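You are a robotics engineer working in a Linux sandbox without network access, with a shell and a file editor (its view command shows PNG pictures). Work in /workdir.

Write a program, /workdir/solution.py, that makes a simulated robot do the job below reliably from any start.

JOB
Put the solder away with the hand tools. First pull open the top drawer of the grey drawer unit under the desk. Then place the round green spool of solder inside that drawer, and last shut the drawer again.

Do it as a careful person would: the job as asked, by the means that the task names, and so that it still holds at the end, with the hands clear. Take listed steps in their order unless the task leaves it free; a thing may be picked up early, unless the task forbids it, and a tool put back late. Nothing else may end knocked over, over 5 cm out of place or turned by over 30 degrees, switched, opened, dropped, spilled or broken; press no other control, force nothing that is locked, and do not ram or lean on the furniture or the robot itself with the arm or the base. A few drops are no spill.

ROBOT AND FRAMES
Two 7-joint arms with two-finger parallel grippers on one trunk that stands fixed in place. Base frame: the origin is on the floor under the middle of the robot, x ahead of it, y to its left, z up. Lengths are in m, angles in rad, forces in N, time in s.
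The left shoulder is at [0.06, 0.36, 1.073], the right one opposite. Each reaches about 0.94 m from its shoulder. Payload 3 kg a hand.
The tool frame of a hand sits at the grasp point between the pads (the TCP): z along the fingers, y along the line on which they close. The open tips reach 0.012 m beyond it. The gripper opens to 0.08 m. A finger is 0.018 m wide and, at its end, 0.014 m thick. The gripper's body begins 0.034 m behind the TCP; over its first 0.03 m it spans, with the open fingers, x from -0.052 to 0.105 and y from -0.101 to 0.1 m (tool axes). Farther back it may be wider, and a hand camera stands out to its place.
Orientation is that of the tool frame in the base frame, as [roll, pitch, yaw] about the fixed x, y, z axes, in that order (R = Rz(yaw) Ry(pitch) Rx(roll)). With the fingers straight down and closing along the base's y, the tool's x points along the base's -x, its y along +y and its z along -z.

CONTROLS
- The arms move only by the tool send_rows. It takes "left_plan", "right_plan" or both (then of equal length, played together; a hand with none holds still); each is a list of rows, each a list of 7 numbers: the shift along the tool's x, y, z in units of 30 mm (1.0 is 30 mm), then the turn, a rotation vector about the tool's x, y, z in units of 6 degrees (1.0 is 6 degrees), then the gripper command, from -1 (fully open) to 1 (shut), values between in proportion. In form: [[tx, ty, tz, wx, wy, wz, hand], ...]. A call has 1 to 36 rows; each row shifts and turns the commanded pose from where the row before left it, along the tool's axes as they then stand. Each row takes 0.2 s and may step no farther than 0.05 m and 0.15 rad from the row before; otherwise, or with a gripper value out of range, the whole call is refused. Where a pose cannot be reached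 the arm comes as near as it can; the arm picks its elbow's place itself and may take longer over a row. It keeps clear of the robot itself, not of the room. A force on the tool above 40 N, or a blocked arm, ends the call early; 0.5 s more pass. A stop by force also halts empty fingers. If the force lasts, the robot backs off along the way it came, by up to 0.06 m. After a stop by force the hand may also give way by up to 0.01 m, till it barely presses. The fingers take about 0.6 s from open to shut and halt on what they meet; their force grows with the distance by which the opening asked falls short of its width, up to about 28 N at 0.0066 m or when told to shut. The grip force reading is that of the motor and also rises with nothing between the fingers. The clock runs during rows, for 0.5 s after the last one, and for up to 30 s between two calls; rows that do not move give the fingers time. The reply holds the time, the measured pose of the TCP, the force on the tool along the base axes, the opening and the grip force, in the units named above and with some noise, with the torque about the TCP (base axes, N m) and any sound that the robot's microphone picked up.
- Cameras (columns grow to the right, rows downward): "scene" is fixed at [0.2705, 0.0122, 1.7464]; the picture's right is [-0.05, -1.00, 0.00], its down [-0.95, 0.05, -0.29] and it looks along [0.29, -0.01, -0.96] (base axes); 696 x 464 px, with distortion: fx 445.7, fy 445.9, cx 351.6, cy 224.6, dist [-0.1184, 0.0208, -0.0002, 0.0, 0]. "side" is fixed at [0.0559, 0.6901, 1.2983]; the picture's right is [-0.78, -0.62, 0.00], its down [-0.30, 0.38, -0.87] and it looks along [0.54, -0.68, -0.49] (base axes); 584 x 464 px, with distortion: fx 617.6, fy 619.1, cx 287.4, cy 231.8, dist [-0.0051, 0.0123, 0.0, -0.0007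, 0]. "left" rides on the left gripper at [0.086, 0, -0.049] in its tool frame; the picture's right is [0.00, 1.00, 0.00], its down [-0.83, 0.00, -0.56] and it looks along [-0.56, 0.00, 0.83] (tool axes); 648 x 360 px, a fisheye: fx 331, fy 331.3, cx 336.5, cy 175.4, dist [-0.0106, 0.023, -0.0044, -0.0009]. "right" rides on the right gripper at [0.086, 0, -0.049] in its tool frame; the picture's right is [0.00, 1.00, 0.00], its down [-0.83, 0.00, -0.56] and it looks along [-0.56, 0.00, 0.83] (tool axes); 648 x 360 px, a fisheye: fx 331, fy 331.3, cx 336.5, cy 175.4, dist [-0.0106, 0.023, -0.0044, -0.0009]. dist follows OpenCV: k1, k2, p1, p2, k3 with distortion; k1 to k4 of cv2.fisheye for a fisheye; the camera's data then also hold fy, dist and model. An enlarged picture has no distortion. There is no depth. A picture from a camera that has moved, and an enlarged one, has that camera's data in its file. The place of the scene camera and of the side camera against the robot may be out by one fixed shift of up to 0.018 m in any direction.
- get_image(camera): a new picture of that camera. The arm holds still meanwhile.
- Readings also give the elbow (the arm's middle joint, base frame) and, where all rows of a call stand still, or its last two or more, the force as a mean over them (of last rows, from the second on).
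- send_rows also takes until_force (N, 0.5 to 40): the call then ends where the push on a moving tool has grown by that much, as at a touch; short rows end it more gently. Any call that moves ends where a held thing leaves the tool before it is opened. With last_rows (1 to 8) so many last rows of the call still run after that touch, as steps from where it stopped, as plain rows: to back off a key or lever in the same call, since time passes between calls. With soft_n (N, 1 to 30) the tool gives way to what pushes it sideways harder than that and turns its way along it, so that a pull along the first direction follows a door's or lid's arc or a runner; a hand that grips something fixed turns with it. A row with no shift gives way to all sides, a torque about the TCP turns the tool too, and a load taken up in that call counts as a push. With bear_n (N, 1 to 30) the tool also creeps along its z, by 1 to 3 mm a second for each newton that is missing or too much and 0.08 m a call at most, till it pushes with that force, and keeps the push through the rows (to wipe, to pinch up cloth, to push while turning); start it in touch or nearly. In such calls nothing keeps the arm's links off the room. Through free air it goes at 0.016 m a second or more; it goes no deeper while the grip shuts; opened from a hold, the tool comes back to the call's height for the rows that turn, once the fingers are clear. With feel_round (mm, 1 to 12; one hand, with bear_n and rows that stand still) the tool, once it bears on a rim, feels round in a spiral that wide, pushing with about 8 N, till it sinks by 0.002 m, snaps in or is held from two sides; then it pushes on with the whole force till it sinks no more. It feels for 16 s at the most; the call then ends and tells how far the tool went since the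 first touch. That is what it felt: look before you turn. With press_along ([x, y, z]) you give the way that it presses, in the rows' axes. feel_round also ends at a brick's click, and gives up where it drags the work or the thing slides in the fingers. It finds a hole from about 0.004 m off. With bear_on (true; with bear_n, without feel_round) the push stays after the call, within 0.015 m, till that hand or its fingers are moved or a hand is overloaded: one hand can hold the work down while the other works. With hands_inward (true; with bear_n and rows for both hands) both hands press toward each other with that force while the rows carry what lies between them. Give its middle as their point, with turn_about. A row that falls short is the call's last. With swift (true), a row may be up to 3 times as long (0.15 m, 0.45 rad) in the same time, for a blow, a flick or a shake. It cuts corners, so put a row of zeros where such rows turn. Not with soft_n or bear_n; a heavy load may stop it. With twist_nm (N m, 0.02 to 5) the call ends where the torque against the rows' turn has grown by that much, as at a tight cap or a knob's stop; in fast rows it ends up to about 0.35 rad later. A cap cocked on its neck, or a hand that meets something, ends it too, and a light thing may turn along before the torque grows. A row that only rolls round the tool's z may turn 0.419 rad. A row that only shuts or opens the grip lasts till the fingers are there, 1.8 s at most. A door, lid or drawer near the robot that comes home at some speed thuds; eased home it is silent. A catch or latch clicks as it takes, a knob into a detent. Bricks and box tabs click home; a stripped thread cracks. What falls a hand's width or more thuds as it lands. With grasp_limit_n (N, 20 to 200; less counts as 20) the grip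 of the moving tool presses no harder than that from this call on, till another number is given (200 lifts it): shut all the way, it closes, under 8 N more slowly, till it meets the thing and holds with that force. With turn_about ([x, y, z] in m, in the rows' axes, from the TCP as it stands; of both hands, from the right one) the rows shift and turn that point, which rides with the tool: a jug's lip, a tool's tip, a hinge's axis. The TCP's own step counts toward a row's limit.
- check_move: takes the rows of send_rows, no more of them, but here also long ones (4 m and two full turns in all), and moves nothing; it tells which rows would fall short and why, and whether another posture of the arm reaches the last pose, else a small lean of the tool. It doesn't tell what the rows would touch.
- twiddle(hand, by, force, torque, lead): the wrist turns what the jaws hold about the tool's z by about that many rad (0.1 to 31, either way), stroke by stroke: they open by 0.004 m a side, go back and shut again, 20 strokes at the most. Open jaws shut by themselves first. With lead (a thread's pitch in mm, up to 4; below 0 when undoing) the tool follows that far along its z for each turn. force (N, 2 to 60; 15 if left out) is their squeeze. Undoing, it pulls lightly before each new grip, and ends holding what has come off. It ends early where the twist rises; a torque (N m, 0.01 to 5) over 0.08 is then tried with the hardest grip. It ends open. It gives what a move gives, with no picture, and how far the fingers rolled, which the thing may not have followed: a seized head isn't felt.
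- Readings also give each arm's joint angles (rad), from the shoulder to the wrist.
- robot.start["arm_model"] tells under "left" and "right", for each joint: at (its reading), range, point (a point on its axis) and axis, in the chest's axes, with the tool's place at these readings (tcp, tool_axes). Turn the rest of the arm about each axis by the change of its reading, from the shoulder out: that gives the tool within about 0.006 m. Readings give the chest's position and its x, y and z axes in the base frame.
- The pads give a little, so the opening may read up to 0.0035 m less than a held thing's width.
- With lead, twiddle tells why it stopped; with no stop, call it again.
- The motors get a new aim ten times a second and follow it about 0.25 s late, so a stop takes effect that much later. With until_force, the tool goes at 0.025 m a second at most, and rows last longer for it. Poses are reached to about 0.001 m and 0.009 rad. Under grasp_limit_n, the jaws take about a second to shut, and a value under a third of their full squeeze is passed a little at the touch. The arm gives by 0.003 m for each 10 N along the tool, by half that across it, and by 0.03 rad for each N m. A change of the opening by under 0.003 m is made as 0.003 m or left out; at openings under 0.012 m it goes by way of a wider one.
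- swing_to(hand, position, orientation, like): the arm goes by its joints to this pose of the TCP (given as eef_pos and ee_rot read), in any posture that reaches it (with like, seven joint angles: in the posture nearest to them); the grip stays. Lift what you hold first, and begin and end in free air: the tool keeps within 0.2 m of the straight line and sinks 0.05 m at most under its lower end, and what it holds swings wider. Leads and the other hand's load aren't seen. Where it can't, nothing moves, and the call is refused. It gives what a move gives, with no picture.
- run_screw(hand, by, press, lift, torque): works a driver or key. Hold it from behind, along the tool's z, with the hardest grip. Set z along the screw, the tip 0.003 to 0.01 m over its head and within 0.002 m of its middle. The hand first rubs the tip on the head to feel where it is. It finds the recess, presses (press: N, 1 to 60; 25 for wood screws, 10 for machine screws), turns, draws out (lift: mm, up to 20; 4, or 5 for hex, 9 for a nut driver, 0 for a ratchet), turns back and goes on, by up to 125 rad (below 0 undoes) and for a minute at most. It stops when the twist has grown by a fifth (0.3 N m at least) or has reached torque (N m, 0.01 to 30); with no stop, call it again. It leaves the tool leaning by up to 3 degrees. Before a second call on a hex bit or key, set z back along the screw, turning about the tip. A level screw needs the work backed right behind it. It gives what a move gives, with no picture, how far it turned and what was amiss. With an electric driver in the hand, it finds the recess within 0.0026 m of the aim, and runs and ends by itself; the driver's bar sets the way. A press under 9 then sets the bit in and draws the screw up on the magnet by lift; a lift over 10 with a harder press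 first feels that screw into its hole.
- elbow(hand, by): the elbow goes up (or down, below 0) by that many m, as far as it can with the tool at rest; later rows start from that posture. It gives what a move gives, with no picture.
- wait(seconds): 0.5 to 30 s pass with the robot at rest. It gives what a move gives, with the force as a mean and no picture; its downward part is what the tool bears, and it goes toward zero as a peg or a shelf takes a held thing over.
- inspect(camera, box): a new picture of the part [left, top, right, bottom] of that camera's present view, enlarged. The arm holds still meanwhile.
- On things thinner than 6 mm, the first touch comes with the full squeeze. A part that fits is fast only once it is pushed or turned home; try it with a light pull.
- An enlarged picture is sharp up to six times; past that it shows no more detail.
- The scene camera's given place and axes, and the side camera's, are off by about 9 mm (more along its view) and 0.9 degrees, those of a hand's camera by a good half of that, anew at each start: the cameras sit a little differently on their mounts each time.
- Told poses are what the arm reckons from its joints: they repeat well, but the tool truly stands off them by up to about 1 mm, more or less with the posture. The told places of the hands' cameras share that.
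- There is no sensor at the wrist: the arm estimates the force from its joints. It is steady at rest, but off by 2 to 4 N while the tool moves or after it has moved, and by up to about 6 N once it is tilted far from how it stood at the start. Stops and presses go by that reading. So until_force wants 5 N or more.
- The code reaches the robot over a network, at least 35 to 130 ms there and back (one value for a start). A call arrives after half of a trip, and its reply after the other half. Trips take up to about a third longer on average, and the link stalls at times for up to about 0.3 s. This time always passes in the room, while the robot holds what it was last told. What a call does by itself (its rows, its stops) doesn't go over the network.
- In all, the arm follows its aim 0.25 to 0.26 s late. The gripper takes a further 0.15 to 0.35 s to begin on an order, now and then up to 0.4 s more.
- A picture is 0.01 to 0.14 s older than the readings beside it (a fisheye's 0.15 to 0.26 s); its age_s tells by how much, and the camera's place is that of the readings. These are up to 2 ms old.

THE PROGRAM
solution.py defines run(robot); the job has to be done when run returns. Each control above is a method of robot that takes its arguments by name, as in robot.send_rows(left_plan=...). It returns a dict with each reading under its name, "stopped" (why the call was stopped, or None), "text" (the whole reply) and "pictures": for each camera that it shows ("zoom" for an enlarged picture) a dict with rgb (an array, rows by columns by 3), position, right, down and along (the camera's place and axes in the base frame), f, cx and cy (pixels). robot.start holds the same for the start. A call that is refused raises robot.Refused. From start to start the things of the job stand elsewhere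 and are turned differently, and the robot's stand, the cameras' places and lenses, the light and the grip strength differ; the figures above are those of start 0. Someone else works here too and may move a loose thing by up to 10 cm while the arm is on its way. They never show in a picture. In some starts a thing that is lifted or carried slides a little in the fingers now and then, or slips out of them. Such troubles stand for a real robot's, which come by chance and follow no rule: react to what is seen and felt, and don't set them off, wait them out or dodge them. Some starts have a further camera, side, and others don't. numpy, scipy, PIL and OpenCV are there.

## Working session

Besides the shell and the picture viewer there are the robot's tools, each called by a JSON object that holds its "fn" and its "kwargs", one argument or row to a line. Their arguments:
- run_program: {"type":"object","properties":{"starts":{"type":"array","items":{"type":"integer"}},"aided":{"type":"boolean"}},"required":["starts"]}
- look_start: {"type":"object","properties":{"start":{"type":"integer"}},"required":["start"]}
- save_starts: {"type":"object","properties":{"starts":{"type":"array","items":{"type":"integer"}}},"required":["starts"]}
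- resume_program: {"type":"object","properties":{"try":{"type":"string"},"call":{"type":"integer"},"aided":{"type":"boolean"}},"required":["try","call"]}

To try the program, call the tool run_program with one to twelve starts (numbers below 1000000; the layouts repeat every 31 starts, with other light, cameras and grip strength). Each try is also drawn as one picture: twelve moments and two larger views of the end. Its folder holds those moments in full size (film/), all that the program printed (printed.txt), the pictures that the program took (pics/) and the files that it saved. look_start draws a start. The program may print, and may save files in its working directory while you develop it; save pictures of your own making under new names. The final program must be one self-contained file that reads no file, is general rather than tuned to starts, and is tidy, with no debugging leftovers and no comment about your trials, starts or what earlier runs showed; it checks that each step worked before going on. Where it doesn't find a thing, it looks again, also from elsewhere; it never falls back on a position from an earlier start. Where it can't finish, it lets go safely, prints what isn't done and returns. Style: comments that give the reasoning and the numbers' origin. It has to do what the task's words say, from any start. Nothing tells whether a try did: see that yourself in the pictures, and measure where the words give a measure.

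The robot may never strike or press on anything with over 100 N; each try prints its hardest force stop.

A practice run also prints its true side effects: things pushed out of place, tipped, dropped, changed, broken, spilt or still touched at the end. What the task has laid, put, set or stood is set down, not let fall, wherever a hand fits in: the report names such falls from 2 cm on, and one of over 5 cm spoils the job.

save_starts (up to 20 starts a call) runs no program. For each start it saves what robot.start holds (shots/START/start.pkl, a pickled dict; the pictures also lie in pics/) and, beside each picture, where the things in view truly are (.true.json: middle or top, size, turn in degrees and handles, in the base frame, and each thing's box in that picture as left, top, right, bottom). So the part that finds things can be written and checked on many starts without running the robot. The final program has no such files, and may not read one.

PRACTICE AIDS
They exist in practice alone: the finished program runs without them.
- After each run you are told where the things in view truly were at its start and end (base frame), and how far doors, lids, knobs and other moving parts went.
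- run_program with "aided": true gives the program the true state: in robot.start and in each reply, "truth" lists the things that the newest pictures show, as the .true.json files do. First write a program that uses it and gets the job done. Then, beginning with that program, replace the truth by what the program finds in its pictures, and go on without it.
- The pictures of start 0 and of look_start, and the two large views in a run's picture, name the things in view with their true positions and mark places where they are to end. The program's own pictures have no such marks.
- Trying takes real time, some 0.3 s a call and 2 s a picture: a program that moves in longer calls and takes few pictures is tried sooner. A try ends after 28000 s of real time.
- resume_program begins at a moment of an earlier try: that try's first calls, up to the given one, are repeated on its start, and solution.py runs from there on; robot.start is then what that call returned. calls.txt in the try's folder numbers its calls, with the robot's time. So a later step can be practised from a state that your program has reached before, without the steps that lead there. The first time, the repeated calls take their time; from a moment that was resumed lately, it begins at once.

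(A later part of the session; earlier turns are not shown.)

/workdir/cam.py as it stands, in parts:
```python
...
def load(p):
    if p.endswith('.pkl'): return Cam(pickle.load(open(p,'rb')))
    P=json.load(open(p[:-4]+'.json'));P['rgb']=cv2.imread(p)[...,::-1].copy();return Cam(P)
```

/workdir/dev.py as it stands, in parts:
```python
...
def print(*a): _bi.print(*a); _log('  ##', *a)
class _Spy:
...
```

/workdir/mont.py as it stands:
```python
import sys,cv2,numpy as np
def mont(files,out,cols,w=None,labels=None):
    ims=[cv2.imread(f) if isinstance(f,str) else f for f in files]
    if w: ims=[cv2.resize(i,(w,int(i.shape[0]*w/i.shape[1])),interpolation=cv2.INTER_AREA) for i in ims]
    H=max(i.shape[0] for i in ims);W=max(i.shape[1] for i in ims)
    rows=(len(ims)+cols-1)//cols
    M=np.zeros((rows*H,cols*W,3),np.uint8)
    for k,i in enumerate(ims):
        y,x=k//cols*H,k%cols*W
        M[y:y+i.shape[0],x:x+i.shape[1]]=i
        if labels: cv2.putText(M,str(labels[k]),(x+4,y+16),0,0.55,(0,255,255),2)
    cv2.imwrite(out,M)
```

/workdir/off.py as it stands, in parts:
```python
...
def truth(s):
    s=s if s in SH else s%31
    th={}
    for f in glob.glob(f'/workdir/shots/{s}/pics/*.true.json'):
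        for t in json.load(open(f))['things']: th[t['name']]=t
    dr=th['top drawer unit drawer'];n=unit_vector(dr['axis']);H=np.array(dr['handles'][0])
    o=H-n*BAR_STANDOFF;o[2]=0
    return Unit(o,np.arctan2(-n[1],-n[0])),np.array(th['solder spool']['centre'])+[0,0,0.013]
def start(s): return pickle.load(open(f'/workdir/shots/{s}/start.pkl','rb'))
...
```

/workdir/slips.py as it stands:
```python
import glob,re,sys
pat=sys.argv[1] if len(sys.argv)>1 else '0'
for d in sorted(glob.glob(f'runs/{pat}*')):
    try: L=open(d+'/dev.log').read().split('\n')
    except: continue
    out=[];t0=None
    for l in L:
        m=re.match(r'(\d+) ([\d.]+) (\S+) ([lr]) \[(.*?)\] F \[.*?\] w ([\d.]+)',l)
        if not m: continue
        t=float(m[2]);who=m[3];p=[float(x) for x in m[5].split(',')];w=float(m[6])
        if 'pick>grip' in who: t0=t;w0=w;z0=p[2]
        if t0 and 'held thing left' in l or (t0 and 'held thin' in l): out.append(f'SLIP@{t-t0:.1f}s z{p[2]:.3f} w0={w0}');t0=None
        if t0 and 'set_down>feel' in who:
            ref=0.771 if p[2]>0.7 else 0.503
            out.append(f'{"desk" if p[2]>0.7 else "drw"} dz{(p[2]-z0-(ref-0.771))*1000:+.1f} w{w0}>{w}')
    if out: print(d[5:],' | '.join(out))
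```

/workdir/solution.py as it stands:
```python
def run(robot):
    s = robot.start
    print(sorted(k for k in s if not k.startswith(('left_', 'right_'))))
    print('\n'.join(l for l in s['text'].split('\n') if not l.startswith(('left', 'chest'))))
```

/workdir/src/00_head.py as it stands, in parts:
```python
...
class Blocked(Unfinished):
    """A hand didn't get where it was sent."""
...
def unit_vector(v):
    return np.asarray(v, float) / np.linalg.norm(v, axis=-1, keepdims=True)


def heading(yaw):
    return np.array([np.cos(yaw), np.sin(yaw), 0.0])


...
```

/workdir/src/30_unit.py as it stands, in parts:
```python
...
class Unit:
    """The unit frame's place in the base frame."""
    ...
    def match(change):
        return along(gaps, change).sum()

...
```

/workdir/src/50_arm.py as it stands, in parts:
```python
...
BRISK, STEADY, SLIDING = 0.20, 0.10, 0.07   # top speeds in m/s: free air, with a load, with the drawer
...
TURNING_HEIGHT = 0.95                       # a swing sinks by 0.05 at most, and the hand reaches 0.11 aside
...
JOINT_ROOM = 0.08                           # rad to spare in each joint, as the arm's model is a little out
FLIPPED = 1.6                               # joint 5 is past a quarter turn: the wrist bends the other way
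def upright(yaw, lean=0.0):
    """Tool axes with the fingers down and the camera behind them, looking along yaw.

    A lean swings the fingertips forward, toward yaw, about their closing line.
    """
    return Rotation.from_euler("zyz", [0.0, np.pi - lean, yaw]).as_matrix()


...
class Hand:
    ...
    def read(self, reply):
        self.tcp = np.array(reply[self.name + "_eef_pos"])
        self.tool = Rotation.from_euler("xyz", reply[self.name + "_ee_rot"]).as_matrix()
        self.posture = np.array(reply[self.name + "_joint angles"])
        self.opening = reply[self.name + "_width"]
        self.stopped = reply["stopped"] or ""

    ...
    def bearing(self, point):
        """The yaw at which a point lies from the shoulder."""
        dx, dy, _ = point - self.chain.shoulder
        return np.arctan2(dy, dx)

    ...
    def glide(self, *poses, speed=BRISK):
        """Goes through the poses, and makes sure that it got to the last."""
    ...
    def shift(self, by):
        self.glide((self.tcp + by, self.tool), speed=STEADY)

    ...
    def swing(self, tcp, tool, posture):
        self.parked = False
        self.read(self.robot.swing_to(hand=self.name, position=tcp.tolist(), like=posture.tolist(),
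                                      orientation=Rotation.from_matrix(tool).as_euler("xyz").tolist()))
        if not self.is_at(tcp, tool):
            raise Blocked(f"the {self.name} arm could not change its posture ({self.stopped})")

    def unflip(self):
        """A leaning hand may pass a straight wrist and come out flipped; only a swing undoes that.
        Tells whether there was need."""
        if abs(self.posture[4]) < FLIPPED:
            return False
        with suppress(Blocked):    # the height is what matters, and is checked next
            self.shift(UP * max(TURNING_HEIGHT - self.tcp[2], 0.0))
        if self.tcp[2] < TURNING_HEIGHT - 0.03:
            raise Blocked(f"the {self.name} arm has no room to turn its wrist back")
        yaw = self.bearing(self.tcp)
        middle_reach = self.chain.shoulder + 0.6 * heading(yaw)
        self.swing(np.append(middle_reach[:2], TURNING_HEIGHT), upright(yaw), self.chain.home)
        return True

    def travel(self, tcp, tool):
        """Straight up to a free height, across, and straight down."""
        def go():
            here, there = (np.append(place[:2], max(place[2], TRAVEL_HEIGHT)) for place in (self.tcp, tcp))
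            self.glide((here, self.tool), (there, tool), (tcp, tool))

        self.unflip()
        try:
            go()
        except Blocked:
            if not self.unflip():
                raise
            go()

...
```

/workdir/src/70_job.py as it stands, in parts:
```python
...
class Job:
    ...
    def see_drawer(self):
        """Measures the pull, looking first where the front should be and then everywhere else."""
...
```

{"fn": "resume_program", "kwargs": {
  "try": "019_start163",
  "call": 51
}}

```text
start 163: the program ran to its end; ended at 106 s after 0 calls; force stops 0; side effects: none; picture: runs/023_start163/film.png
truly, at the start (base frame, m): top drawer unit drawer middle [0.955, -0.08, 0.523], slid to 0.0 (shut 0.0, open 0.415); solder spool middle [0.949, -0.326, 0.763], turned -110.0 degrees
truly, at the end (base frame, m): top drawer unit drawer middle [0.583, -0.08, 0.523], slid to 0.3724 (shut 0.0, open 0.415); solder spool middle [0.834, -0.303, 0.763], turned -108.0 degrees; top drawer unit drawer inside top [0.679, -0.08, 0.482], turned -90.0 degrees; insulating tape middle [0.639, -0.2, 0.492], turned -90.0 degrees; insulating tape middle [0.739, -0.205, 0.492], turned -90.0 degrees; green pack plug middle [1.036, -0.277, 0.754], turned 132.0 degrees; hex key middle [0.719, -0.1, 0.485], turned -90.0 degrees; flight pack middle [1.06, -0.135, 0.768], turned -76.0 degrees; green pack plus lead middle [1.065, -0.228, 0.761]
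truly, parts that move: top drawer unit drawer slides from 0 (shut) to 415 (open) mm: 0 at the start, 0 to 372.4 on the way, 372.4 at the end
['arm_model', 'chest axes', 'chest position', 'pictures', 'right hand out of reach, approached as far as the arm can', "right joints allow a turn about the tool's z of", 'stopped', 'text', 'time']
time: 106.2
right_eef_pos: [0.6461, -0.1894, 0.9127]
right_ee_rot: [2.759, -0.469, 1.746]
right_force: [2.0, 0.4, -1.0]
right_wrist_torque: [-0.15, 0.09, 0.04]
right_width: 0.0801
right_finger_force: 0.0
right_joint angles: [-0.283, 0.712, 0.483, 1.583, -2.815, -0.579, -1.857]
right_elbow: [0.322, -0.3959, 1.2649]
right hand out of reach, approached as far as the arm can: row 2 (row 2: joint 5, 6 at its end (1 is at the shoulder); short by 0.01 m and 0.017 rad)
right joints allow a turn about the tool's z of: [4.014, -1.745]
```

```bash
cd /workdir && python - <<'EOF'
import re,glob,collections
rows=collections.defaultdict(list)
for f in glob.glob('runs/01[45]*/dev.log'):
    for l in open(f):
        m=re.match(r'\d+ [\d.]+ (\S+) [lr] .*? q \[(.*?)\]',l)
        if m:
            q=[float(x) for x in m[2].split(',')]
            if q[5]<0.15: rows[m[1]].append((f[9:17],q[4],q[5]))
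for k,v in rows.items(): print(k,len(v),v[:5])
import pickle
s=pickle.load(open(sorted(glob.glob('shots/*/start.pkl'))[0],'rb'))
print(s['arm_model']['right']['range']); print(s['arm_model']['right']['point'][:4])
EOF
python - <<'EOF'
p='/workdir/src/50_arm.py'
s=open(p).read()
old=s[s.index("    def unflip(self):"):s.index("    def travel(self")]
new='''    def rise(self, height):
        """Straight up, as far as the wrist's travel allows. The rest is a turn of the whole arm about the
        shoulder, which asks nothing of the wrist, but also carries the hand a little outward."""
        with suppress(Blocked):
            self.shift(UP * max(height - self.tcp[2], 0.0))
        if self.tcp[2] < DESK_TOP:
            raise Blocked(f"the {self.name} hand is stuck below the desk's top")
        if self.tcp[2] < height - 0.01:
            arm = self.tcp - self.chain.shoulder
            angle = (height - self.tcp[2]) / np.linalg.norm(arm[:2])
            turn = Rotation.from_rotvec(angle * unit_vector(np.cross(arm, UP))).as_matrix()
            self.glide((self.chain.shoulder + turn @ arm, turn @ self.tool), speed=STEADY)

    def unflip(self):
        """A leaning hand may bend its wrist past straight (joint 6 below zero) or come out flipped, and
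        then runs into the joints' ends. Only a swing surely undoes that. Tells whether there was need."""
        if abs(self.posture[4]) < FLIPPED and self.posture[5] > 0:
            return False
        self.rise(TURNING_HEIGHT)
        yaw = self.bearing(self.tcp)
        middle_reach = self.chain.shoulder + 0.6 * heading(yaw)
        self.swing(np.append(middle_reach[:2], TURNING_HEIGHT), upright(yaw), self.chain.home)
        return True

'''
open(p,'w').write(s.replace(old,new))
EOF
```

```text
open_drawer>slide_drawer>travel>glide 14 [('start121', -0.46, 0.12), ('start136', -0.78, -0.42), ('start120', -0.38, 0.12), ('start122', -0.32, -0.0), ('start130', -0.37, 0.1)]
open_drawer>slide_drawer>feel 14 [('start121', -0.45, 0.1), ('start136', -0.48, -0.43), ('start120', -0.37, 0.09), ('start122', -0.3, -0.03), ('start130', -0.36, 0.08)]
open_drawer>slide_drawer>glide 71 [('start121', -0.45, 0.05), ('start121', -0.46, -0.02), ('start121', -0.46, -0.02), ('start131', -0.41, 0.13), ('start131', -0.42, 0.04)]
stow_spool>carry_spool>set_down>feel 13 [('start121', -0.29, 0.11), ('start136', 0.07, -0.24), ('start120', -0.2, 0.12), ('start122', -0.03, -0.0), ('start130', -0.02, 0.12)]
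stow_spool>carry_spool>set_down>set_opening 13 [('start121', -0.29, 0.11), ('start136', 0.07, -0.24), ('start120', -0.2, 0.12), ('start122', -0.03, -0.0), ('start130', -0.02, 0.12)]
stow_spool>carry_spool>set_down>shift>glide 13 [('start121', -0.28, 0.12), ('start136', 0.08, -0.22), ('start120', -0.2, 0.13), ('start122', -0.03, 0.01), ('start130', -0.02, 0.13)]
shut_drawer>slide_drawer>travel>glide 22 [('start121', -0.47, -0.08), ('start131', -0.4, -0.01), ('start120', -0.35, -0.1), ('start135', -0.31, -0.01), ('start125', -0.31, -0.0)]
shut_drawer>slide_drawer>feel 22 [('start121', -0.45, -0.13), ('start131', -0.39, -0.05), ('start120', -0.33, -0.14), ('start135', -0.3, -0.05), ('start125', -0.3, -0.05)]
shut_drawer>slide_drawer>glide 57 [('start121', -0.46, -0.1), ('start121', -0.5, 0.08), ('start121', -0.5, 0.02), ('start131', -0.39, -0.02), ('start131', -0.43, 0.14)]
stow_spool>carry_spool>glide 9 [('start136', 0.07, -0.18), ('start122', -0.04, 0.05), ('start140', -0.27, 0.06), ('start118', -0.2, 0.14), ('start139', -0.32, 0.14)]
stow_spool>carry_spool>fetch>pick>travel>glide 2 [('start132', -1.31, -0.0), ('start127', -1.34, 0.02)]
stow_spool>carry_spool>fetch>pick>glide 1 [('start132', -1.13, 0.14)]
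stow_spool>carry_spool>fetch>glide 2 [('start132', -2.02, -0.08), ('start127', -1.93, -0.1)]
stow_spool>carry_spool>fetch>set_down>feel 2 [('start132', -2.09, -0.05), ('start127', -2.08, -0.04)]
stow_spool>carry_spool>fetch>set_down>set_opening 2 [('start132', -2.09, -0.05), ('start127', -2.04, -0.06)]
stow_spool>carry_spool>fetch>set_down>shift>glide 2 [('start132', -2.29, 0.03), ('start127', -2.25, 0.02)]
stow_spool>see_drawer>look_into_drawer>look_from>travel>unflip>shift>glide 2 [('start132', -1.9, -0.43), ('start127', -1.88, -0.45)]
[[-2.86234, 2.86234], [-1.72788, 1.72788], [-2.86234, 2.86234], [0.10472, 3.03687], [-2.86234, 2.86234], [-0.57596, 3.12414], [-3.64774, 2.07694]]
[[0.06, -0.36, 0.0], [0.06, -0.36, 0.0], [0.1123, -0.3511, 0.3115], [0.1911, -0.3312, 0.2977]]
```

{"fn": "save_starts", "kwargs": {
  "starts": [163]
}}

```text
shots/163: start.pkl, pics/000_scene.true.json, pics/000_right.true.json, pics/000_left.true.json, pics/000_side.true.json
```

```bash
cd /workdir && python - <<'EOF'
p='/workdir/src/50_arm.py'
s=open(p).read()
old=s[s.index("    def unflip(self):"):s.index("        self.rise(TURNING_HEIGHT)")]
new='''    def unflip(self):
        """A leaning hand may pass a straight wrist and come out flipped or at the end of a joint's travel;
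        only a swing undoes that. Tells whether there was need."""
        wrist_room = np.minimum(self.posture - self.chain.low, self.chain.high - self.posture)[4:].min()
        if abs(self.posture[4]) < FLIPPED and wrist_room > JOINT_ROOM:
            return False
'''
open(p,'w').write(s.replace(old,new))
EOF
python - <<'EOF'
import pickle, numpy as np
s=pickle.load(open('/workdir/shots/163/start.pkl','rb'))
open('/workdir/exp_resume.py','w').write('''
_MODEL = %r
def run(robot):
    import copy
    spy = _Spy(robot)
    st = dict(robot.start); st['arm_model'] = _MODEL
    st['pictures'] = {c: robot.get_image(camera=c)['pictures'][c] for c in ('left', 'right', 'scene')}
    spy.start = st
    job = Job(spy)
    for h in job.hands: h.asked_opening = h.opening
    job.hands.reverse(); job.hands[1].parked = True
    job.unit = Unit([0.955 - 0.19, -0.08, 0], 0.0)
    job.pull = 0.372
    job.see_drawer()
    print('pull', job.pull)
''' % s['arm_model'])
EOF
grep -n "def truth" -A12 off.py; cat src/*.py dev.py exp_resume.py > solution.py
```

```text
6:def truth(s):
7-    s=s if s in SH else s%31
8-    th={}
9-    for f in glob.glob(f'/workdir/shots/{s}/pics/*.true.json'):
10-        for t in json.load(open(f))['things']: th[t['name']]=t
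11-    dr=th['top drawer unit drawer'];n=unit_vector(dr['axis']);H=np.array(dr['handles'][0])
12-    o=H-n*BAR_STANDOFF;o[2]=0
13-    return Unit(o,np.arctan2(-n[1],-n[0])),np.array(th['solder spool']['centre'])+[0,0,0.013]
14-def start(s): return pickle.load(open(f'/workdir/shots/{s}/start.pkl','rb'))
15-def hview(d,h):
16-    p=np.array(d[h+'_eef_pos']);R=Rotation.from_euler('xyz',d[h+'_ee_rot']).as_matrix();w=d[h+'_width']
17-    m=find_mount(View(d['pictures'][h]),p,R,w)
18-    return hand_view(d['pictures'][h],p,R,w,m),m
```

```bash
cd /workdir && O=$(python -c "
from off import *
U,_=truth(163); print(U.origin.round(4).tolist(), round(float(U.yaw),4))" | tail -1); echo $O; sed -i "s/Unit(\[0.955 - 0.19, -0.08, 0\], 0.0)/Unit($(echo $O | sed 's/\] /], /'))/" exp_resume.py; grep "job.unit" exp_resume.py; cat src/*.py dev.py exp_resume.py > solution.py
```

```text
[0.81, -0.08, 0.0] -0.0
    job.unit = Unit([0.81, -0.08, 0.0], -0.0)
```

{"fn": "resume_program", "kwargs": {
  "try": "019_start163",
  "call": 41
}}

```text
start 163: the program ran to its end; ended at 112 s after 10 calls; force stops 0; side effects: none; picture: runs/025_start163/film.png
truly, at the start (base frame, m): top drawer unit drawer middle [0.955, -0.08, 0.523], slid to 0.0 (shut 0.0, open 0.415); solder spool middle [0.949, -0.326, 0.763], turned -110.0 degrees
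truly, at the end (base frame, m): top drawer unit drawer middle [0.583, -0.08, 0.523], slid to 0.3724 (shut 0.0, open 0.415); solder spool middle [0.834, -0.303, 0.763], turned -108.0 degrees; top drawer unit drawer inside top [0.679, -0.08, 0.482], turned -90.0 degrees; nut driver middle [0.499, -0.05, 0.498], turned -90.0 degrees; cross screwdriver middle [0.554, -0.04, 0.498], turned -90.0 degrees; pliers middle [0.631, -0.031, 0.49], turned -90.0 degrees; insulating tape middle [0.639, -0.2, 0.492], turned -90.0 degrees; hex key middle [0.719, -0.1, 0.485], turned -90.0 degrees; hex key middle [0.719, 0.02, 0.485], turned -90.0 degrees; insulating tape middle [0.739, -0.205, 0.492], turned -90.0 degrees; marker pen middle [0.779, 0.0, 0.492], turned -90.0 degrees
truly, parts that move: top drawer unit drawer slides from 0 (shut) to 415 (open) mm: 0 at the start, 0 to 372.4 on the way, 372.4 at the end
pull 0.3710000000000003
```

{"fn": "resume_program", "kwargs": {
  "try": "019_start163",
  "call": 42
}}

```text
start 163: the program ran to its end; ended at 112 s after 9 calls; force stops 0; side effects: none; picture: runs/026_start163/film.png
truly, at the start (base frame, m): top drawer unit drawer middle [0.955, -0.08, 0.523], slid to 0.0 (shut 0.0, open 0.415); solder spool middle [0.949, -0.326, 0.763], turned -110.0 degrees
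truly, at the end (base frame, m): top drawer unit drawer middle [0.583, -0.08, 0.523], slid to 0.3724 (shut 0.0, open 0.415); solder spool middle [0.834, -0.303, 0.763], turned -108.0 degrees; top drawer unit drawer inside top [0.679, -0.08, 0.482], turned -90.0 degrees; nut driver middle [0.499, -0.05, 0.498], turned -90.0 degrees; cross screwdriver middle [0.554, -0.04, 0.498], turned -90.0 degrees; pliers middle [0.631, -0.031, 0.49], turned -90.0 degrees; insulating tape middle [0.639, -0.2, 0.492], turned -90.0 degrees; hex key middle [0.719, -0.1, 0.485], turned -90.0 degrees; hex key middle [0.719, 0.02, 0.485], turned -90.0 degrees; insulating tape middle [0.739, -0.205, 0.492], turned -90.0 degrees; marker pen middle [0.779, 0.0, 0.492], turned -90.0 degrees
truly, parts that move: top drawer unit drawer slides from 0 (shut) to 415 (open) mm: 0 at the start, 0 to 372.4 on the way, 372.4 at the end
pull 0.3710000000000003
```

```bash
cd /workdir && for d in $(ls -d runs/*start163 | tail -2); do echo == $d; cut -c1-330 $d/dev.log; done
```

```text
== runs/025_start163
1 99.6 see_drawer>look_into_drawer>look_from>travel>glide r [0.6548, -0.1925, 0.8299] F [2.3, 1.2, -1.9] w 0.0623 q [-0.24, 0.92, 0.44, 1.46, -2.85, -0.57, -1.91]  ['right hand out of reach, approached as far as the arm can: row 15 (row 15: joint 5, 6 at its end (1 is at the shoulder); short by 0.006 m and 0.07 rad)']
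  !! Blocked the right hand fell short of its aim (out of reach)
2 100.6 see_drawer>look_into_drawer>look_from>travel>unflip>rise>shift>glide r [0.6524, -0.1918, 0.8453] F [1.6, 0.9, -1.7] w 0.0623 q [-0.24, 0.87, 0.44, 1.49, -2.84, -0.57, -1.9]  ['right hand out of reach, approached as far as the arm can: row 2 (row 2: joint 5, 6 at its end (1 is at the shoulder); short by 0.009 m and 0.017 
  !! Blocked the right hand fell short of its aim (out of reach)
3 102.6 see_drawer>look_into_drawer>look_from>travel>unflip>rise>glide r [0.6812, -0.1839, 0.9535] F [-0.7, 0.8, -2.4] w 0.0623 q [-0.34, 0.74, 0.59, 1.48, -2.87, -0.57, -1.87]  
4 107.2 see_drawer>look_into_drawer>look_from>travel>unflip>swing r [0.6374, -0.1961, 0.95] F [0.9, 0.2, 0.2] w 0.0623 q [0.18, 0.3, 0.1, 2.01, -0.04, 0.83, 0.03]  
5 110.0 see_drawer>look_into_drawer>look_from>travel>glide r [0.5069, -0.0802, 0.7805] F [0.3, 0.6, -0.8] w 0.0623 q [0.38, 0.53, 0.16, 2.15, 0.03, 0.64, 0.49]  
6 111.5 see_drawer>look_into_drawer>look_from>set_opening r [0.5069, -0.0804, 0.7804] F [0.4, 0.5, -1.1] w 0.0801 q [0.38, 0.53, 0.16, 2.15, 0.03, 0.64, 0.49]  
7 see_drawer>look_into_drawer>look_from>look get_image right []
  ## measure_pull 0.3710000000000003
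  ## pull 0.3710000000000003
== runs/026_start163
1 100.7 see_drawer>look_into_drawer>look_from>travel>unflip>rise>shift>glide r [0.6536, -0.1903, 0.8486] F [0.8, 0.4, -2.6] w 0.0623 q [-0.25, 0.87, 0.46, 1.48, -2.86, -0.58, -1.88]  ['right hand out of reach, approached as far as the arm can: row 2 (row 2: joint 5, 6 at its end (1 is at the shoulder); short by 0.011 m and 0.017
  !! Blocked the right hand fell short of its aim (out of reach)
2 102.7 see_drawer>look_into_drawer>look_from>travel>unflip>rise>glide r [0.6808, -0.183, 0.9524] F [-0.1, 0.3, -2.5] w 0.0623 q [-0.31, 0.72, 0.53, 1.49, -2.8, -0.58, -1.92]  
3 107.3 see_drawer>look_into_drawer>look_from>travel>unflip>swing r [0.6375, -0.1955, 0.9501] F [2.3, 0.7, 0.7] w 0.0623 q [0.2, 0.3, 0.08, 2.01, -0.03, 0.83, 0.02]  
4 110.1 see_drawer>look_into_drawer>look_from>travel>glide r [0.5069, -0.0798, 0.781] F [0.7, -0.3, 1.2] w 0.0623 q [0.39, 0.53, 0.14, 2.15, 0.05, 0.65, 0.48]  
5 111.5 see_drawer>look_into_drawer>look_from>set_opening r [0.5069, -0.0797, 0.7805] F [0.7, -0.4, 0.2] w 0.0801 q [0.39, 0.53, 0.14, 2.15, 0.05, 0.64, 0.48]  
6 see_drawer>look_into_drawer>look_from>look get_image right []
  ## measure_pull 0.3710000000000003
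  ## pull 0.3710000000000003
```

```bash
cd /workdir && cat src/*.py dev.py > solution.py; cat flow.sh
```

```text
#!/bin/sh
grep -v "get_image\|set_opening\|before_handle\|measure_pull\|## green\|see_drawer" $1/dev.log | sed 's/stow_spool>//; s/carry_spool>/c>/; s/q \[[^]]*\]//' | cut -c1-150 | sed -n '/c>/,/shut_drawer/p'
```

{"fn": "run_program", "kwargs": {
  "starts": [194,225,256,287,318,349,380,411,189,220,251,282]
}}

```text
start 194: the program ran to its end; ended at 203 s after 87 calls; force stops 0; side effects: none; picture: runs/027_start194/film.png
truly, at the start (base frame, m): top drawer unit drawer middle [0.955, -0.08, 0.523], slid to 0.0 (shut 0.0, open 0.415); solder spool middle [0.949, -0.326, 0.763], turned -110.0 degrees
truly, at the end (base frame, m): top drawer unit drawer middle [0.955, -0.08, 0.523], slid to -0.0 (shut 0.0, open 0.415); solder spool middle [0.968, -0.131, 0.495], turned -126.0 degrees
truly, parts that move: top drawer unit drawer slides from 0 (shut) to 415 (open) mm: 0 at the start, 0 to 370.9 on the way, -0 at the end; second drawer unit drawer slides from 0 (shut) to 415 (open) mm: 0 at the start, 0 to 0 on the way, 0 at the end; third drawer unit drawer slides from 0 (shut) to 415 (open) mm: 0 at the start, 0 to 0 on the way, 0 at the end; thrust stand throttle turns from 0 (shut) to 180 (open) degrees: 0 at the start, 0 to 0 on the way, 0 at the end
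Done: the spool is in the top drawer, and the drawer is shut.

start 225: the program ran to its end; ended at 201 s after 87 calls; force stops 0; side effects: none; picture: runs/027_start225/film.png
truly, at the start (base frame, m): top drawer unit drawer middle [0.955, -0.08, 0.523], slid to 0.0 (shut 0.0, open 0.415); solder spool middle [0.949, -0.326, 0.763], turned -110.0 degrees; blue pack plug middle [1.055, 0.232, 0.754], turned 24.0 degrees; blue pack minus lead middle [1.071, 0.174, 0.761]; blue pack plus lead middle [1.078, 0.176, 0.761]
truly, at the end (base frame, m): top drawer unit drawer middle [0.955, -0.08, 0.523], slid to -0.0 (shut 0.0, open 0.415); solder spool middle [0.969, -0.134, 0.495], turned -122.0 degrees
truly, parts that move: top drawer unit drawer slides from 0 (shut) to 415 (open) mm: 0 at the start, 0 to 373.4 on the way, -0 at the end; second drawer unit drawer slides from 0 (shut) to 415 (open) mm: 0 at the start, 0 to 0 on the way, 0 at the end; third drawer unit drawer slides from 0 (shut) to 415 (open) mm: 0 at the start, 0 to 0 on the way, 0 at the end; thrust stand throttle turns from 0 (shut) to 180 (open) degrees: 0 at the start, 0 to 0 on the way, 0 at the end
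Done: the spool is in the top drawer, and the drawer is shut.

start 256: the program ran to its end; ended at 198 s after 87 calls; force stops 0; side effects: none; picture: runs/027_start256/film.png
truly, at the start (base frame, m): top drawer unit drawer middle [0.955, -0.08, 0.523], slid to 0.0 (shut 0.0, open 0.415); solder spool middle [0.949, -0.326, 0.763], turned -110.0 degrees
truly, at the end (base frame, m): top drawer unit drawer middle [0.955, -0.08, 0.523], slid to -0.0 (shut 0.0, open 0.415); solder spool middle [0.968, -0.134, 0.495], turned -127.0 degrees
truly, parts that move: top drawer unit drawer slides from 0 (shut) to 415 (open) mm: 0 at the start, 0 to 373.4 on the way, -0 at the end; second drawer unit drawer slides from 0 (shut) to 415 (open) mm: 0 at the start, 0 to 0 on the way, 0 at the end; third drawer unit drawer slides from 0 (shut) to 415 (open) mm: 0 at the start, 0 to 0 on the way, 0 at the end; thrust stand throttle turns from 0 (shut) to 180 (open) degrees: 0 at the start, 0 to 0 on the way, 0 at the end
Done: the spool is in the top drawer, and the drawer is shut.

start 287: the program ran to its end; ended at 200 s after 87 calls; force stops 1, the hardest at 40 N; side effects: none; picture: runs/027_start287/film.png
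truly, at the start (base frame, m): top drawer unit drawer middle [0.955, -0.08, 0.523], slid to 0.0 (shut 0.0, open 0.415); solder spool middle [0.949, -0.326, 0.763], turned -110.0 degrees
truly, at the end (base frame, m): top drawer unit drawer middle [0.955, -0.08, 0.523], slid to -0.0 (shut 0.0, open 0.415); solder spool middle [0.967, -0.132, 0.495], turned -125.0 degrees
truly, parts that move: top drawer unit drawer slides from 0 (shut) to 415 (open) mm: 0 at the start, 0 to 371.2 on the way, -0 at the end; second drawer unit drawer slides from 0 (shut) to 415 (open) mm: 0 at the start, 0 to 0 on the way, 0 at the end; third drawer unit drawer slides from 0 (shut) to 415 (open) mm: 0 at the start, 0 to 0 on the way, 0 at the end; thrust stand throttle turns from 0 (shut) to 180 (open) degrees: 0 at the start, 0 to 0 on the way, 0 at the end
Done: the spool is in the top drawer, and the drawer is shut.

start 318: the program ran to its end; ended at 322 s after 97 calls; force stops 0; side effects: none; picture: runs/027_start318/film.png
truly, at the start (base frame, m): top drawer unit drawer middle [0.955, -0.08, 0.523], slid to 0.0 (shut 0.0, open 0.415); solder spool middle [0.949, -0.326, 0.763], turned -110.0 degrees
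truly, at the end (base frame, m): top drawer unit drawer middle [0.583, -0.08, 0.523], slid to 0.3724 (shut 0.0, open 0.415); solder spool middle [0.972, -0.23, 0.763], turned -115.0 degrees; top drawer unit drawer inside top [0.679, -0.08, 0.482], turned -90.0 degrees; nut driver middle [0.499, -0.05, 0.498], turned -90.0 degrees; cross screwdriver middle [0.554, -0.04, 0.498], turned -90.0 degrees; pliers middle [0.631, -0.031, 0.49], turned -90.0 degrees; insulating tape middle [0.639, -0.2, 0.492], turned -90.0 degrees; hex key middle [0.719, -0.1, 0.485], turned -90.0 degrees; hex key middle [0.719, 0.02, 0.485], turned -90.0 degrees; insulating tape middle [0.739, -0.205, 0.492], turned -90.0 degrees; marker pen middle [0.779, 0.0, 0.492], turned -90.0 degrees
truly, parts that move: top drawer unit drawer slides from 0 (shut) to 415 (open) mm: 0 at the start, 0 to 372.4 on the way, 372.4 at the end; second drawer unit drawer slides from 0 (shut) to 415 (open) mm: 0 at the start, 0 to 0 on the way, 0 at the end; third drawer unit drawer slides from 0 (shut) to 415 (open) mm: 0 at the start, 0 to 0 on the way, 0 at the end; thrust stand throttle turns from 0 (shut) to 180 (open) degrees: 0 at the start, 0 to 0 on the way, 0 at the end
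Not done: put the spool in it; shut the drawer; take the hands away. Reason: the spool didn't get into the drawer.

start 349: the program ran to its end; ended at 210 s after 89 calls; force stops 0; side effects: none; picture: runs/027_start349/film.png
truly, at the start (base frame, m): top drawer unit drawer middle [0.955, -0.08, 0.523], slid to 0.0 (shut 0.0, open 0.415); solder spool middle [0.949, -0.326, 0.763], turned -110.0 degrees
truly, at the end (base frame, m): top drawer unit drawer middle [0.955, -0.08, 0.523], slid to -0.0 (shut 0.0, open 0.415); solder spool middle [0.965, -0.13, 0.495], turned -128.0 degrees
truly, parts that move: top drawer unit drawer slides from 0 (shut) to 415 (open) mm: 0 at the start, 0 to 370.5 on the way, -0 at the end; second drawer unit drawer slides from 0 (shut) to 415 (open) mm: 0 at the start, 0 to 0 on the way, 0 at the end; third drawer unit drawer slides from 0 (shut) to 415 (open) mm: 0 at the start, 0 to 0 on the way, 0 at the end; thrust stand throttle turns from 0 (shut) to 180 (open) degrees: 0 at the start, 0 to 0 on the way, 0 at the end; erase button slides from 0 (shut) to 1 (open) mm: -0 at the start, -0 to -0 on the way, -0 at the end
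Done: the spool is in the top drawer, and the drawer is shut.

start 380: the program ran to its end; ended at 200 s after 87 calls; force stops 0; side effects: none; picture: runs/027_start380/film.png
truly, at the start (base frame, m): top drawer unit drawer middle [0.955, -0.08, 0.523], slid to 0.0 (shut 0.0, open 0.415); solder spool middle [0.949, -0.326, 0.763], turned -110.0 degrees
truly, at the end (base frame, m): top drawer unit drawer middle [0.955, -0.08, 0.523], slid to -0.0 (shut 0.0, open 0.415); solder spool middle [0.968, -0.134, 0.495], turned -123.0 degrees
truly, parts that move: top drawer unit drawer slides from 0 (shut) to 415 (open) mm: 0 at the start, 0 to 371.5 on the way, -0 at the end; second drawer unit drawer slides from 0 (shut) to 415 (open) mm: 0 at the start, 0 to 0 on the way, 0 at the end; third drawer unit drawer slides from 0 (shut) to 415 (open) mm: 0 at the start, 0 to 0 on the way, 0 at the end; thrust stand throttle turns from 0 (shut) to 180 (open) degrees: 0 at the start, 0 to 0 on the way, 0 at the end
Done: the spool is in the top drawer, and the drawer is shut.

start 411: the program ran to its end; ended at 260 s after 113 calls; force stops 1, the hardest at 40 N; side effects: none; picture: runs/027_start411/film.png
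truly, at the start (base frame, m): top drawer unit drawer middle [0.955, -0.08, 0.523], slid to 0.0 (shut 0.0, open 0.415); solder spool middle [0.949, -0.326, 0.763], turned -110.0 degrees
truly, at the end (base frame, m): top drawer unit drawer middle [0.955, -0.08, 0.523], slid to -0.0 (shut 0.0, open 0.415); solder spool middle [0.965, -0.132, 0.495], turned -117.0 degrees
truly, parts that move: top drawer unit drawer slides from 0 (shut) to 415 (open) mm: 0 at the start, 0 to 371.4 on the way, -0 at the end; second drawer unit drawer slides from 0 (shut) to 415 (open) mm: 0 at the start, 0 to 0 on the way, 0 at the end; third drawer unit drawer slides from 0 (shut) to 415 (open) mm: 0 at the start, 0 to 0 on the way, 0 at the end; thrust stand throttle turns from 0 (shut) to 180 (open) degrees: 0 at the start, 0 to 0 on the way, 0 at the end
Done: the spool is in the top drawer, and the drawer is shut.

start 189: the program ran to its end; ended at 185 s after 77 calls; force stops 0; side effects: none; picture: runs/027_start189/film.png
truly, at the start (base frame, m): top drawer unit drawer middle [0.855, 0.02, 0.523], slid to 0.0 (shut 0.0, open 0.415); solder spool middle [0.813, 0.038, 0.763], turned -161.0 degrees; blue pack plug middle [0.955, 0.332, 0.754], turned 24.0 degrees; blue pack minus lead middle [0.971, 0.274, 0.761]; blue pack plus lead middle [0.978, 0.275, 0.761]; flight pack middle [0.986, 0.185, 0.768], turned 94.0 degrees
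truly, at the end (base frame, m): top drawer unit drawer middle [0.855, 0.02, 0.523], slid to -0.0 (shut 0.0, open 0.415); solder spool middle [0.872, -0.034, 0.495], turned -155.0 degrees
truly, parts that move: top drawer unit drawer slides from 0 (shut) to 415 (open) mm: 0 at the start, 0 to 370.9 on the way, -0 at the end; second drawer unit drawer slides from 0 (shut) to 415 (open) mm: 0 at the start, 0 to 0 on the way, 0 at the end; third drawer unit drawer slides from 0 (shut) to 415 (open) mm: 0 at the start, 0 to 0 on the way, 0 at the end
Done: the spool is in the top drawer, and the drawer is shut.

start 220: the program ran to its end; ended at 202 s after 85 calls; force stops 0; side effects: none; picture: runs/027_start220/film.png
truly, at the start (base frame, m): top drawer unit drawer middle [0.855, 0.02, 0.523], slid to 0.0 (shut 0.0, open 0.415); solder spool middle [0.813, 0.038, 0.763], turned -161.0 degrees
truly, at the end (base frame, m): top drawer unit drawer middle [0.855, 0.02, 0.523], slid to -0.0 (shut 0.0, open 0.415); solder spool middle [0.87, -0.033, 0.495], turned -147.0 degrees
truly, parts that move: top drawer unit drawer slides from 0 (shut) to 415 (open) mm: 0 at the start, 0 to 371.6 on the way, -0 at the end; second drawer unit drawer slides from 0 (shut) to 415 (open) mm: 0 at the start, 0 to 0 on the way, 0 at the end; third drawer unit drawer slides from 0 (shut) to 415 (open) mm: 0 at the start, 0 to 0 on the way, 0 at the end
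Done: the spool is in the top drawer, and the drawer is shut.

start 251: the program ran to its end; ended at 202 s after 85 calls; force stops 0; side effects: none; picture: runs/027_start251/film.png
truly, at the start (base frame, m): top drawer unit drawer middle [0.855, 0.02, 0.523], slid to 0.0 (shut 0.0, open 0.415); solder spool middle [0.813, 0.038, 0.763], turned -161.0 degrees; green pack plug middle [0.936, -0.177, 0.754], turned 132.0 degrees; green pack plus lead middle [0.965, -0.128, 0.761]; green pack minus lead middle [0.972, -0.13, 0.761]; flight pack middle [0.96, -0.035, 0.768], turned -76.0 degrees; usb stick middle [1.008, -0.258, 0.755], turned 84.0 degrees; usb stick middle [1.043, -0.172, 0.755], turned 97.0 degrees
truly, at the end (base frame, m): top drawer unit drawer middle [0.855, 0.02, 0.523], slid to -0.0 (shut 0.0, open 0.415); solder spool middle [0.869, -0.029, 0.495], turned -148.0 degrees
truly, parts that move: top drawer unit drawer slides from 0 (shut) to 415 (open) mm: 0 at the start, 0 to 371.5 on the way, -0 at the end; second drawer unit drawer slides from 0 (shut) to 415 (open) mm: 0 at the start, 0 to 0 on the way, 0 at the end; third drawer unit drawer slides from 0 (shut) to 415 (open) mm: 0 at the start, 0 to 0 on the way, 0 at the end
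Done: the spool is in the top drawer, and the drawer is shut.

start 282: the program ran to its end; ended at 193 s after 85 calls; force stops 0; side effects: none; picture: runs/027_start282/film.png
truly, at the start (base frame, m): top drawer unit drawer middle [0.855, 0.02, 0.523], slid to 0.0 (shut 0.0, open 0.415); solder spool middle [0.813, 0.038, 0.763], turned -161.0 degrees; green pack plug middle [0.936, -0.177, 0.754], turned 132.0 degrees; blue pack plug middle [0.955, 0.332, 0.754], turned 24.0 degrees
truly, at the end (base frame, m): top drawer unit drawer middle [0.855, 0.02, 0.523], slid to -0.0 (shut 0.0, open 0.415); solder spool middle [0.868, -0.037, 0.495], turned -148.0 degrees
truly, parts that move: top drawer unit drawer slides from 0 (shut) to 415 (open) mm: 0 at the start, 0 to 370.4 on the way, -0 at the end; second drawer unit drawer slides from 0 (shut) to 415 (open) mm: 0 at the start, 0 to 0 on the way, 0 at the end; third drawer unit drawer slides from 0 (shut) to 415 (open) mm: 0 at the start, 0 to 0 on the way, 0 at the end
Done: the spool is in the top drawer, and the drawer is shut.
```

```bash
cd /workdir && grep -v "before_handle\|measure_pull\|## green" runs/027_start318/dev.log | sed 's/stow_spool>//; s/carry_spool>/c>/' | cut -c1-330 | sed -n '/c>/,$p' | head -42; echo; grep -c . runs/027_start318/dev.log; for d in runs/027*; do echo "$d: $(grep -c '!!' $d/dev.log) $(grep '!!' $d/dev.log | sort | uniq -c | cut -c1-110 | tr '\n' ';')"; done; python slips.py 027
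```

```text
29 70.8 c>locate_spool>look_from>travel>glide r [0.7695, -0.1306, 0.95] F [-3.5, -1.4, -0.6] w 0.0798 q [0.19, 0.7, 0.17, 1.39, -0.18, 0.98, 0.43]  
30 c>locate_spool>look_from>look get_image right []
  ## find_spool [ 0.9418 -0.3251  0.776 ]
  ## plan_set_down ('right', array([ 0.5914, -0.1326,  0.503 ]))
  ## plan_stopover [ 0.8316 -0.3104  0.776 ]
31 81.9 c>fetch>pick>travel>glide r [0.8574, -0.3286, 0.856] F [-2.4, 0.8, 1.1] w 0.0798 q [-0.2, 0.95, 0.15, 1.42, -1.35, -0.02, -1.98]  
32 c>fetch>pick>look get_image right []
  ## find_spool [ 0.9494 -0.326   0.776 ]
33 84.3 c>fetch>pick>glide r [0.9178, -0.3272, 0.8036] F [-1.8, -2.2, 2.2] w 0.0798 q [-0.26, 1.29, 0.37, 1.04, -1.14, 0.13, -2.38]  
34 c>fetch>pick>look get_image right []
  ## find_spool [ 0.9488 -0.3264  0.776 ]
35 88.0 c>fetch>pick>feel r [0.9486, -0.3258, 0.7704] F [0.0, -0.5, 0.4] w 0.0798 q [-0.18, 1.61, 0.56, 0.58, -0.96, 0.28, -2.77]  
36 90.2 c>fetch>pick>grip>set_opening r [0.9487, -0.3261, 0.7704] F [-1.7, -0.8, 1.3] w 0.0512 q [-0.18, 1.61, 0.56, 0.58, -0.96, 0.29, -2.77]  
37 91.5 c>fetch>pick>shift>glide r [0.9479, -0.3255, 0.7956] F [-3.4, -0.9, 0.2] w 0.0411 q [-0.22, 1.48, 0.52, 0.74, -1.0, 0.26, -2.67] stopped in row 3 (right hand): the held thing left the tool; the commanded pose is now the measured one 
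38 92.8 c>fetch>pick>shift>glide>confirm_hold r [0.9479, -0.3258, 0.7956] F [-3.3, -1.1, 0.2] w 0.0 q [-0.22, 1.48, 0.52, 0.74, -1.0, 0.26, -2.67]  
  !! Dropped the right hand lost its hold
39 99.9 see_drawer>look_into_drawer>look_from>travel>glide r [0.5059, -0.0779, 0.7798] F [-1.3, -0.9, 2.8] w 0.0 q [0.3, 0.54, 0.24, 2.15, -0.03, 0.64, 0.56]  
40 101.6 see_drawer>look_into_drawer>look_from>set_opening r [0.5059, -0.0778, 0.7799] F [-1.2, -0.8, 2.7] w 0.0796 q [0.3, 0.54, 0.24, 2.15, -0.03, 0.64, 0.56]  
41 see_drawer>look_into_drawer>look_from>look get_image right []
42 105.3 c>locate_spool>look_from>travel>glide r [0.7697, -0.1302, 0.9504] F [-1.1, -0.8, 1.0] w 0.0796 q [0.23, 0.69, 0.12, 1.4, -0.14, 0.97, 0.41]  
43 c>locate_spool>look_from>look get_image right []
  ## find_spool [ 0.9438 -0.3239  0.776 ]
  ## plan_set_down ('right', array([ 0.5925, -0.1286,  0.503 ]))
  ## plan_stopover [ 0.8357 -0.3085  0.776 ]
44 115.5 c>fetch>pick>travel>glide r [0.8592, -0.3271, 0.8554] F [-0.4, 0.0, 1.0] w 0.0796 q [-0.2, 0.95, 0.16, 1.43, -1.31, -0.01, -2.02]  
45 c>fetch>pick>look get_image right []
  ## find_spool [ 0.9508 -0.3246  0.776 ]
46 117.6 c>fetch>pick>glide r [0.9191, -0.3252, 0.8024] F [-2.1, 0.0, 1.2] w 0.0796 q [-0.25, 1.29, 0.38, 1.03, -1.12, 0.14, -2.41]  
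47 c>fetch>pick>look get_image right []
  ## find_spool [ 0.973  -0.2293  0.776 ]
48 125.3 see_drawer>look_into_drawer>look_from>travel>glide r [0.5063, -0.0803, 0.7767] F [-0.1, -2.5, 1.7] w 0.0796 q [0.33, 0.54, 0.2, 2.15, -0.01, 0.63, 0.53]  
49 see_drawer>look_into_drawer>look_from>look get_image right []
50 129.0 c>locate_spool>look_from>travel>glide r [0.7688, -0.132, 0.9498] F [-1.5, 0.2, 0.3] w 0.0796 q [0.25, 0.68, 0.09, 1.4, -0.11, 0.96, 0.39]  
51 c>locate_spool>look_from>look get_image right []
  ## find_spool [ 0.9667 -0.2312  0.776 ]
  ## plan_set_down ('right', array([ 0.5914, -0.1326,  0.503 ]))
  ## plan_stopover [ 0.8248 -0.2363  0.776 ]
52 141.9 c>fetch>pick>travel>glide r [0.8588, -0.2458, 0.8557] F [-3.2, 0.1, -0.3] w 0.0796 q [-0.12, 0.97, 0.19, 1.41, -1.25, 0.01, -2.1]  
53 c>fetch>pick>look get_image right []
  ## find_spool [ 0.9726 -0.2304  0.776 ]
54 149.7 see_drawer>look_into_drawer>look_from>travel>glide r [0.5069, -0.076, 0.7793] F [-0.8, -0.4, 0.9] w 0.0796 q [0.43, 0.53, 0.11, 2.14, 0.08, 0.63, 0.48]  
55 see_drawer>look_into_drawer>look_from>look get_image right []

165
runs/027_start189: 0 
runs/027_start194: 0 
runs/027_start220: 0 
runs/027_start225: 0 
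runs/027_start251: 0 
runs/027_start256: 0 
runs/027_start282: 0 
runs/027_start287: 0 
runs/027_start318: 2       1   !! Dropped the right hand lost its hold;      1   !! Unfinished the spool didn't get into the drawer;
runs/027_start349: 0 
runs/027_start380: 0 
runs/027_start411: 0 
027_start189 drw dz+0.6 w0.0511>0.0511
027_start194 desk dz+0.0 w0.0512>0.0512 | drw dz+0.9 w0.0508>0.0508
027_start220 desk dz+0.1 w0.0506>0.0506 | drw dz+0.4 w0.0506>0.0506
027_start225 desk dz+0.2 w0.0511>0.0511 | drw dz+0.4 w0.0511>0.0508
027_start251 desk dz-0.2 w0.0509>0.0509 | drw dz+0.4 w0.0509>0.0509
027_start256 desk dz+0.0 w0.0509>0.0509 | drw dz+4.1 w0.0509>0.0505
027_start282 desk dz+0.2 w0.0513>0.0513 | drw dz+0.7 w0.0509>0.0509
027_start287 desk dz+0.0 w0.051>0.051 | drw dz+3.3 w0.0507>0.0507
027_start318 SLIP@1.3s z0.796 w0=0.0512
027_start349 desk dz+0.0 w0.051>0.051 | drw dz+0.6 w0.0505>0.0505
027_start380 desk dz-1.2 w0.051>0.051 | drw dz+0.5 w0.0512>0.0512
027_start411 desk dz+0.0 w0.0512>0.0512 | desk dz+0.3 w0.0509>0.0509 | drw dz+4.2 w0.0506>0.0506
```

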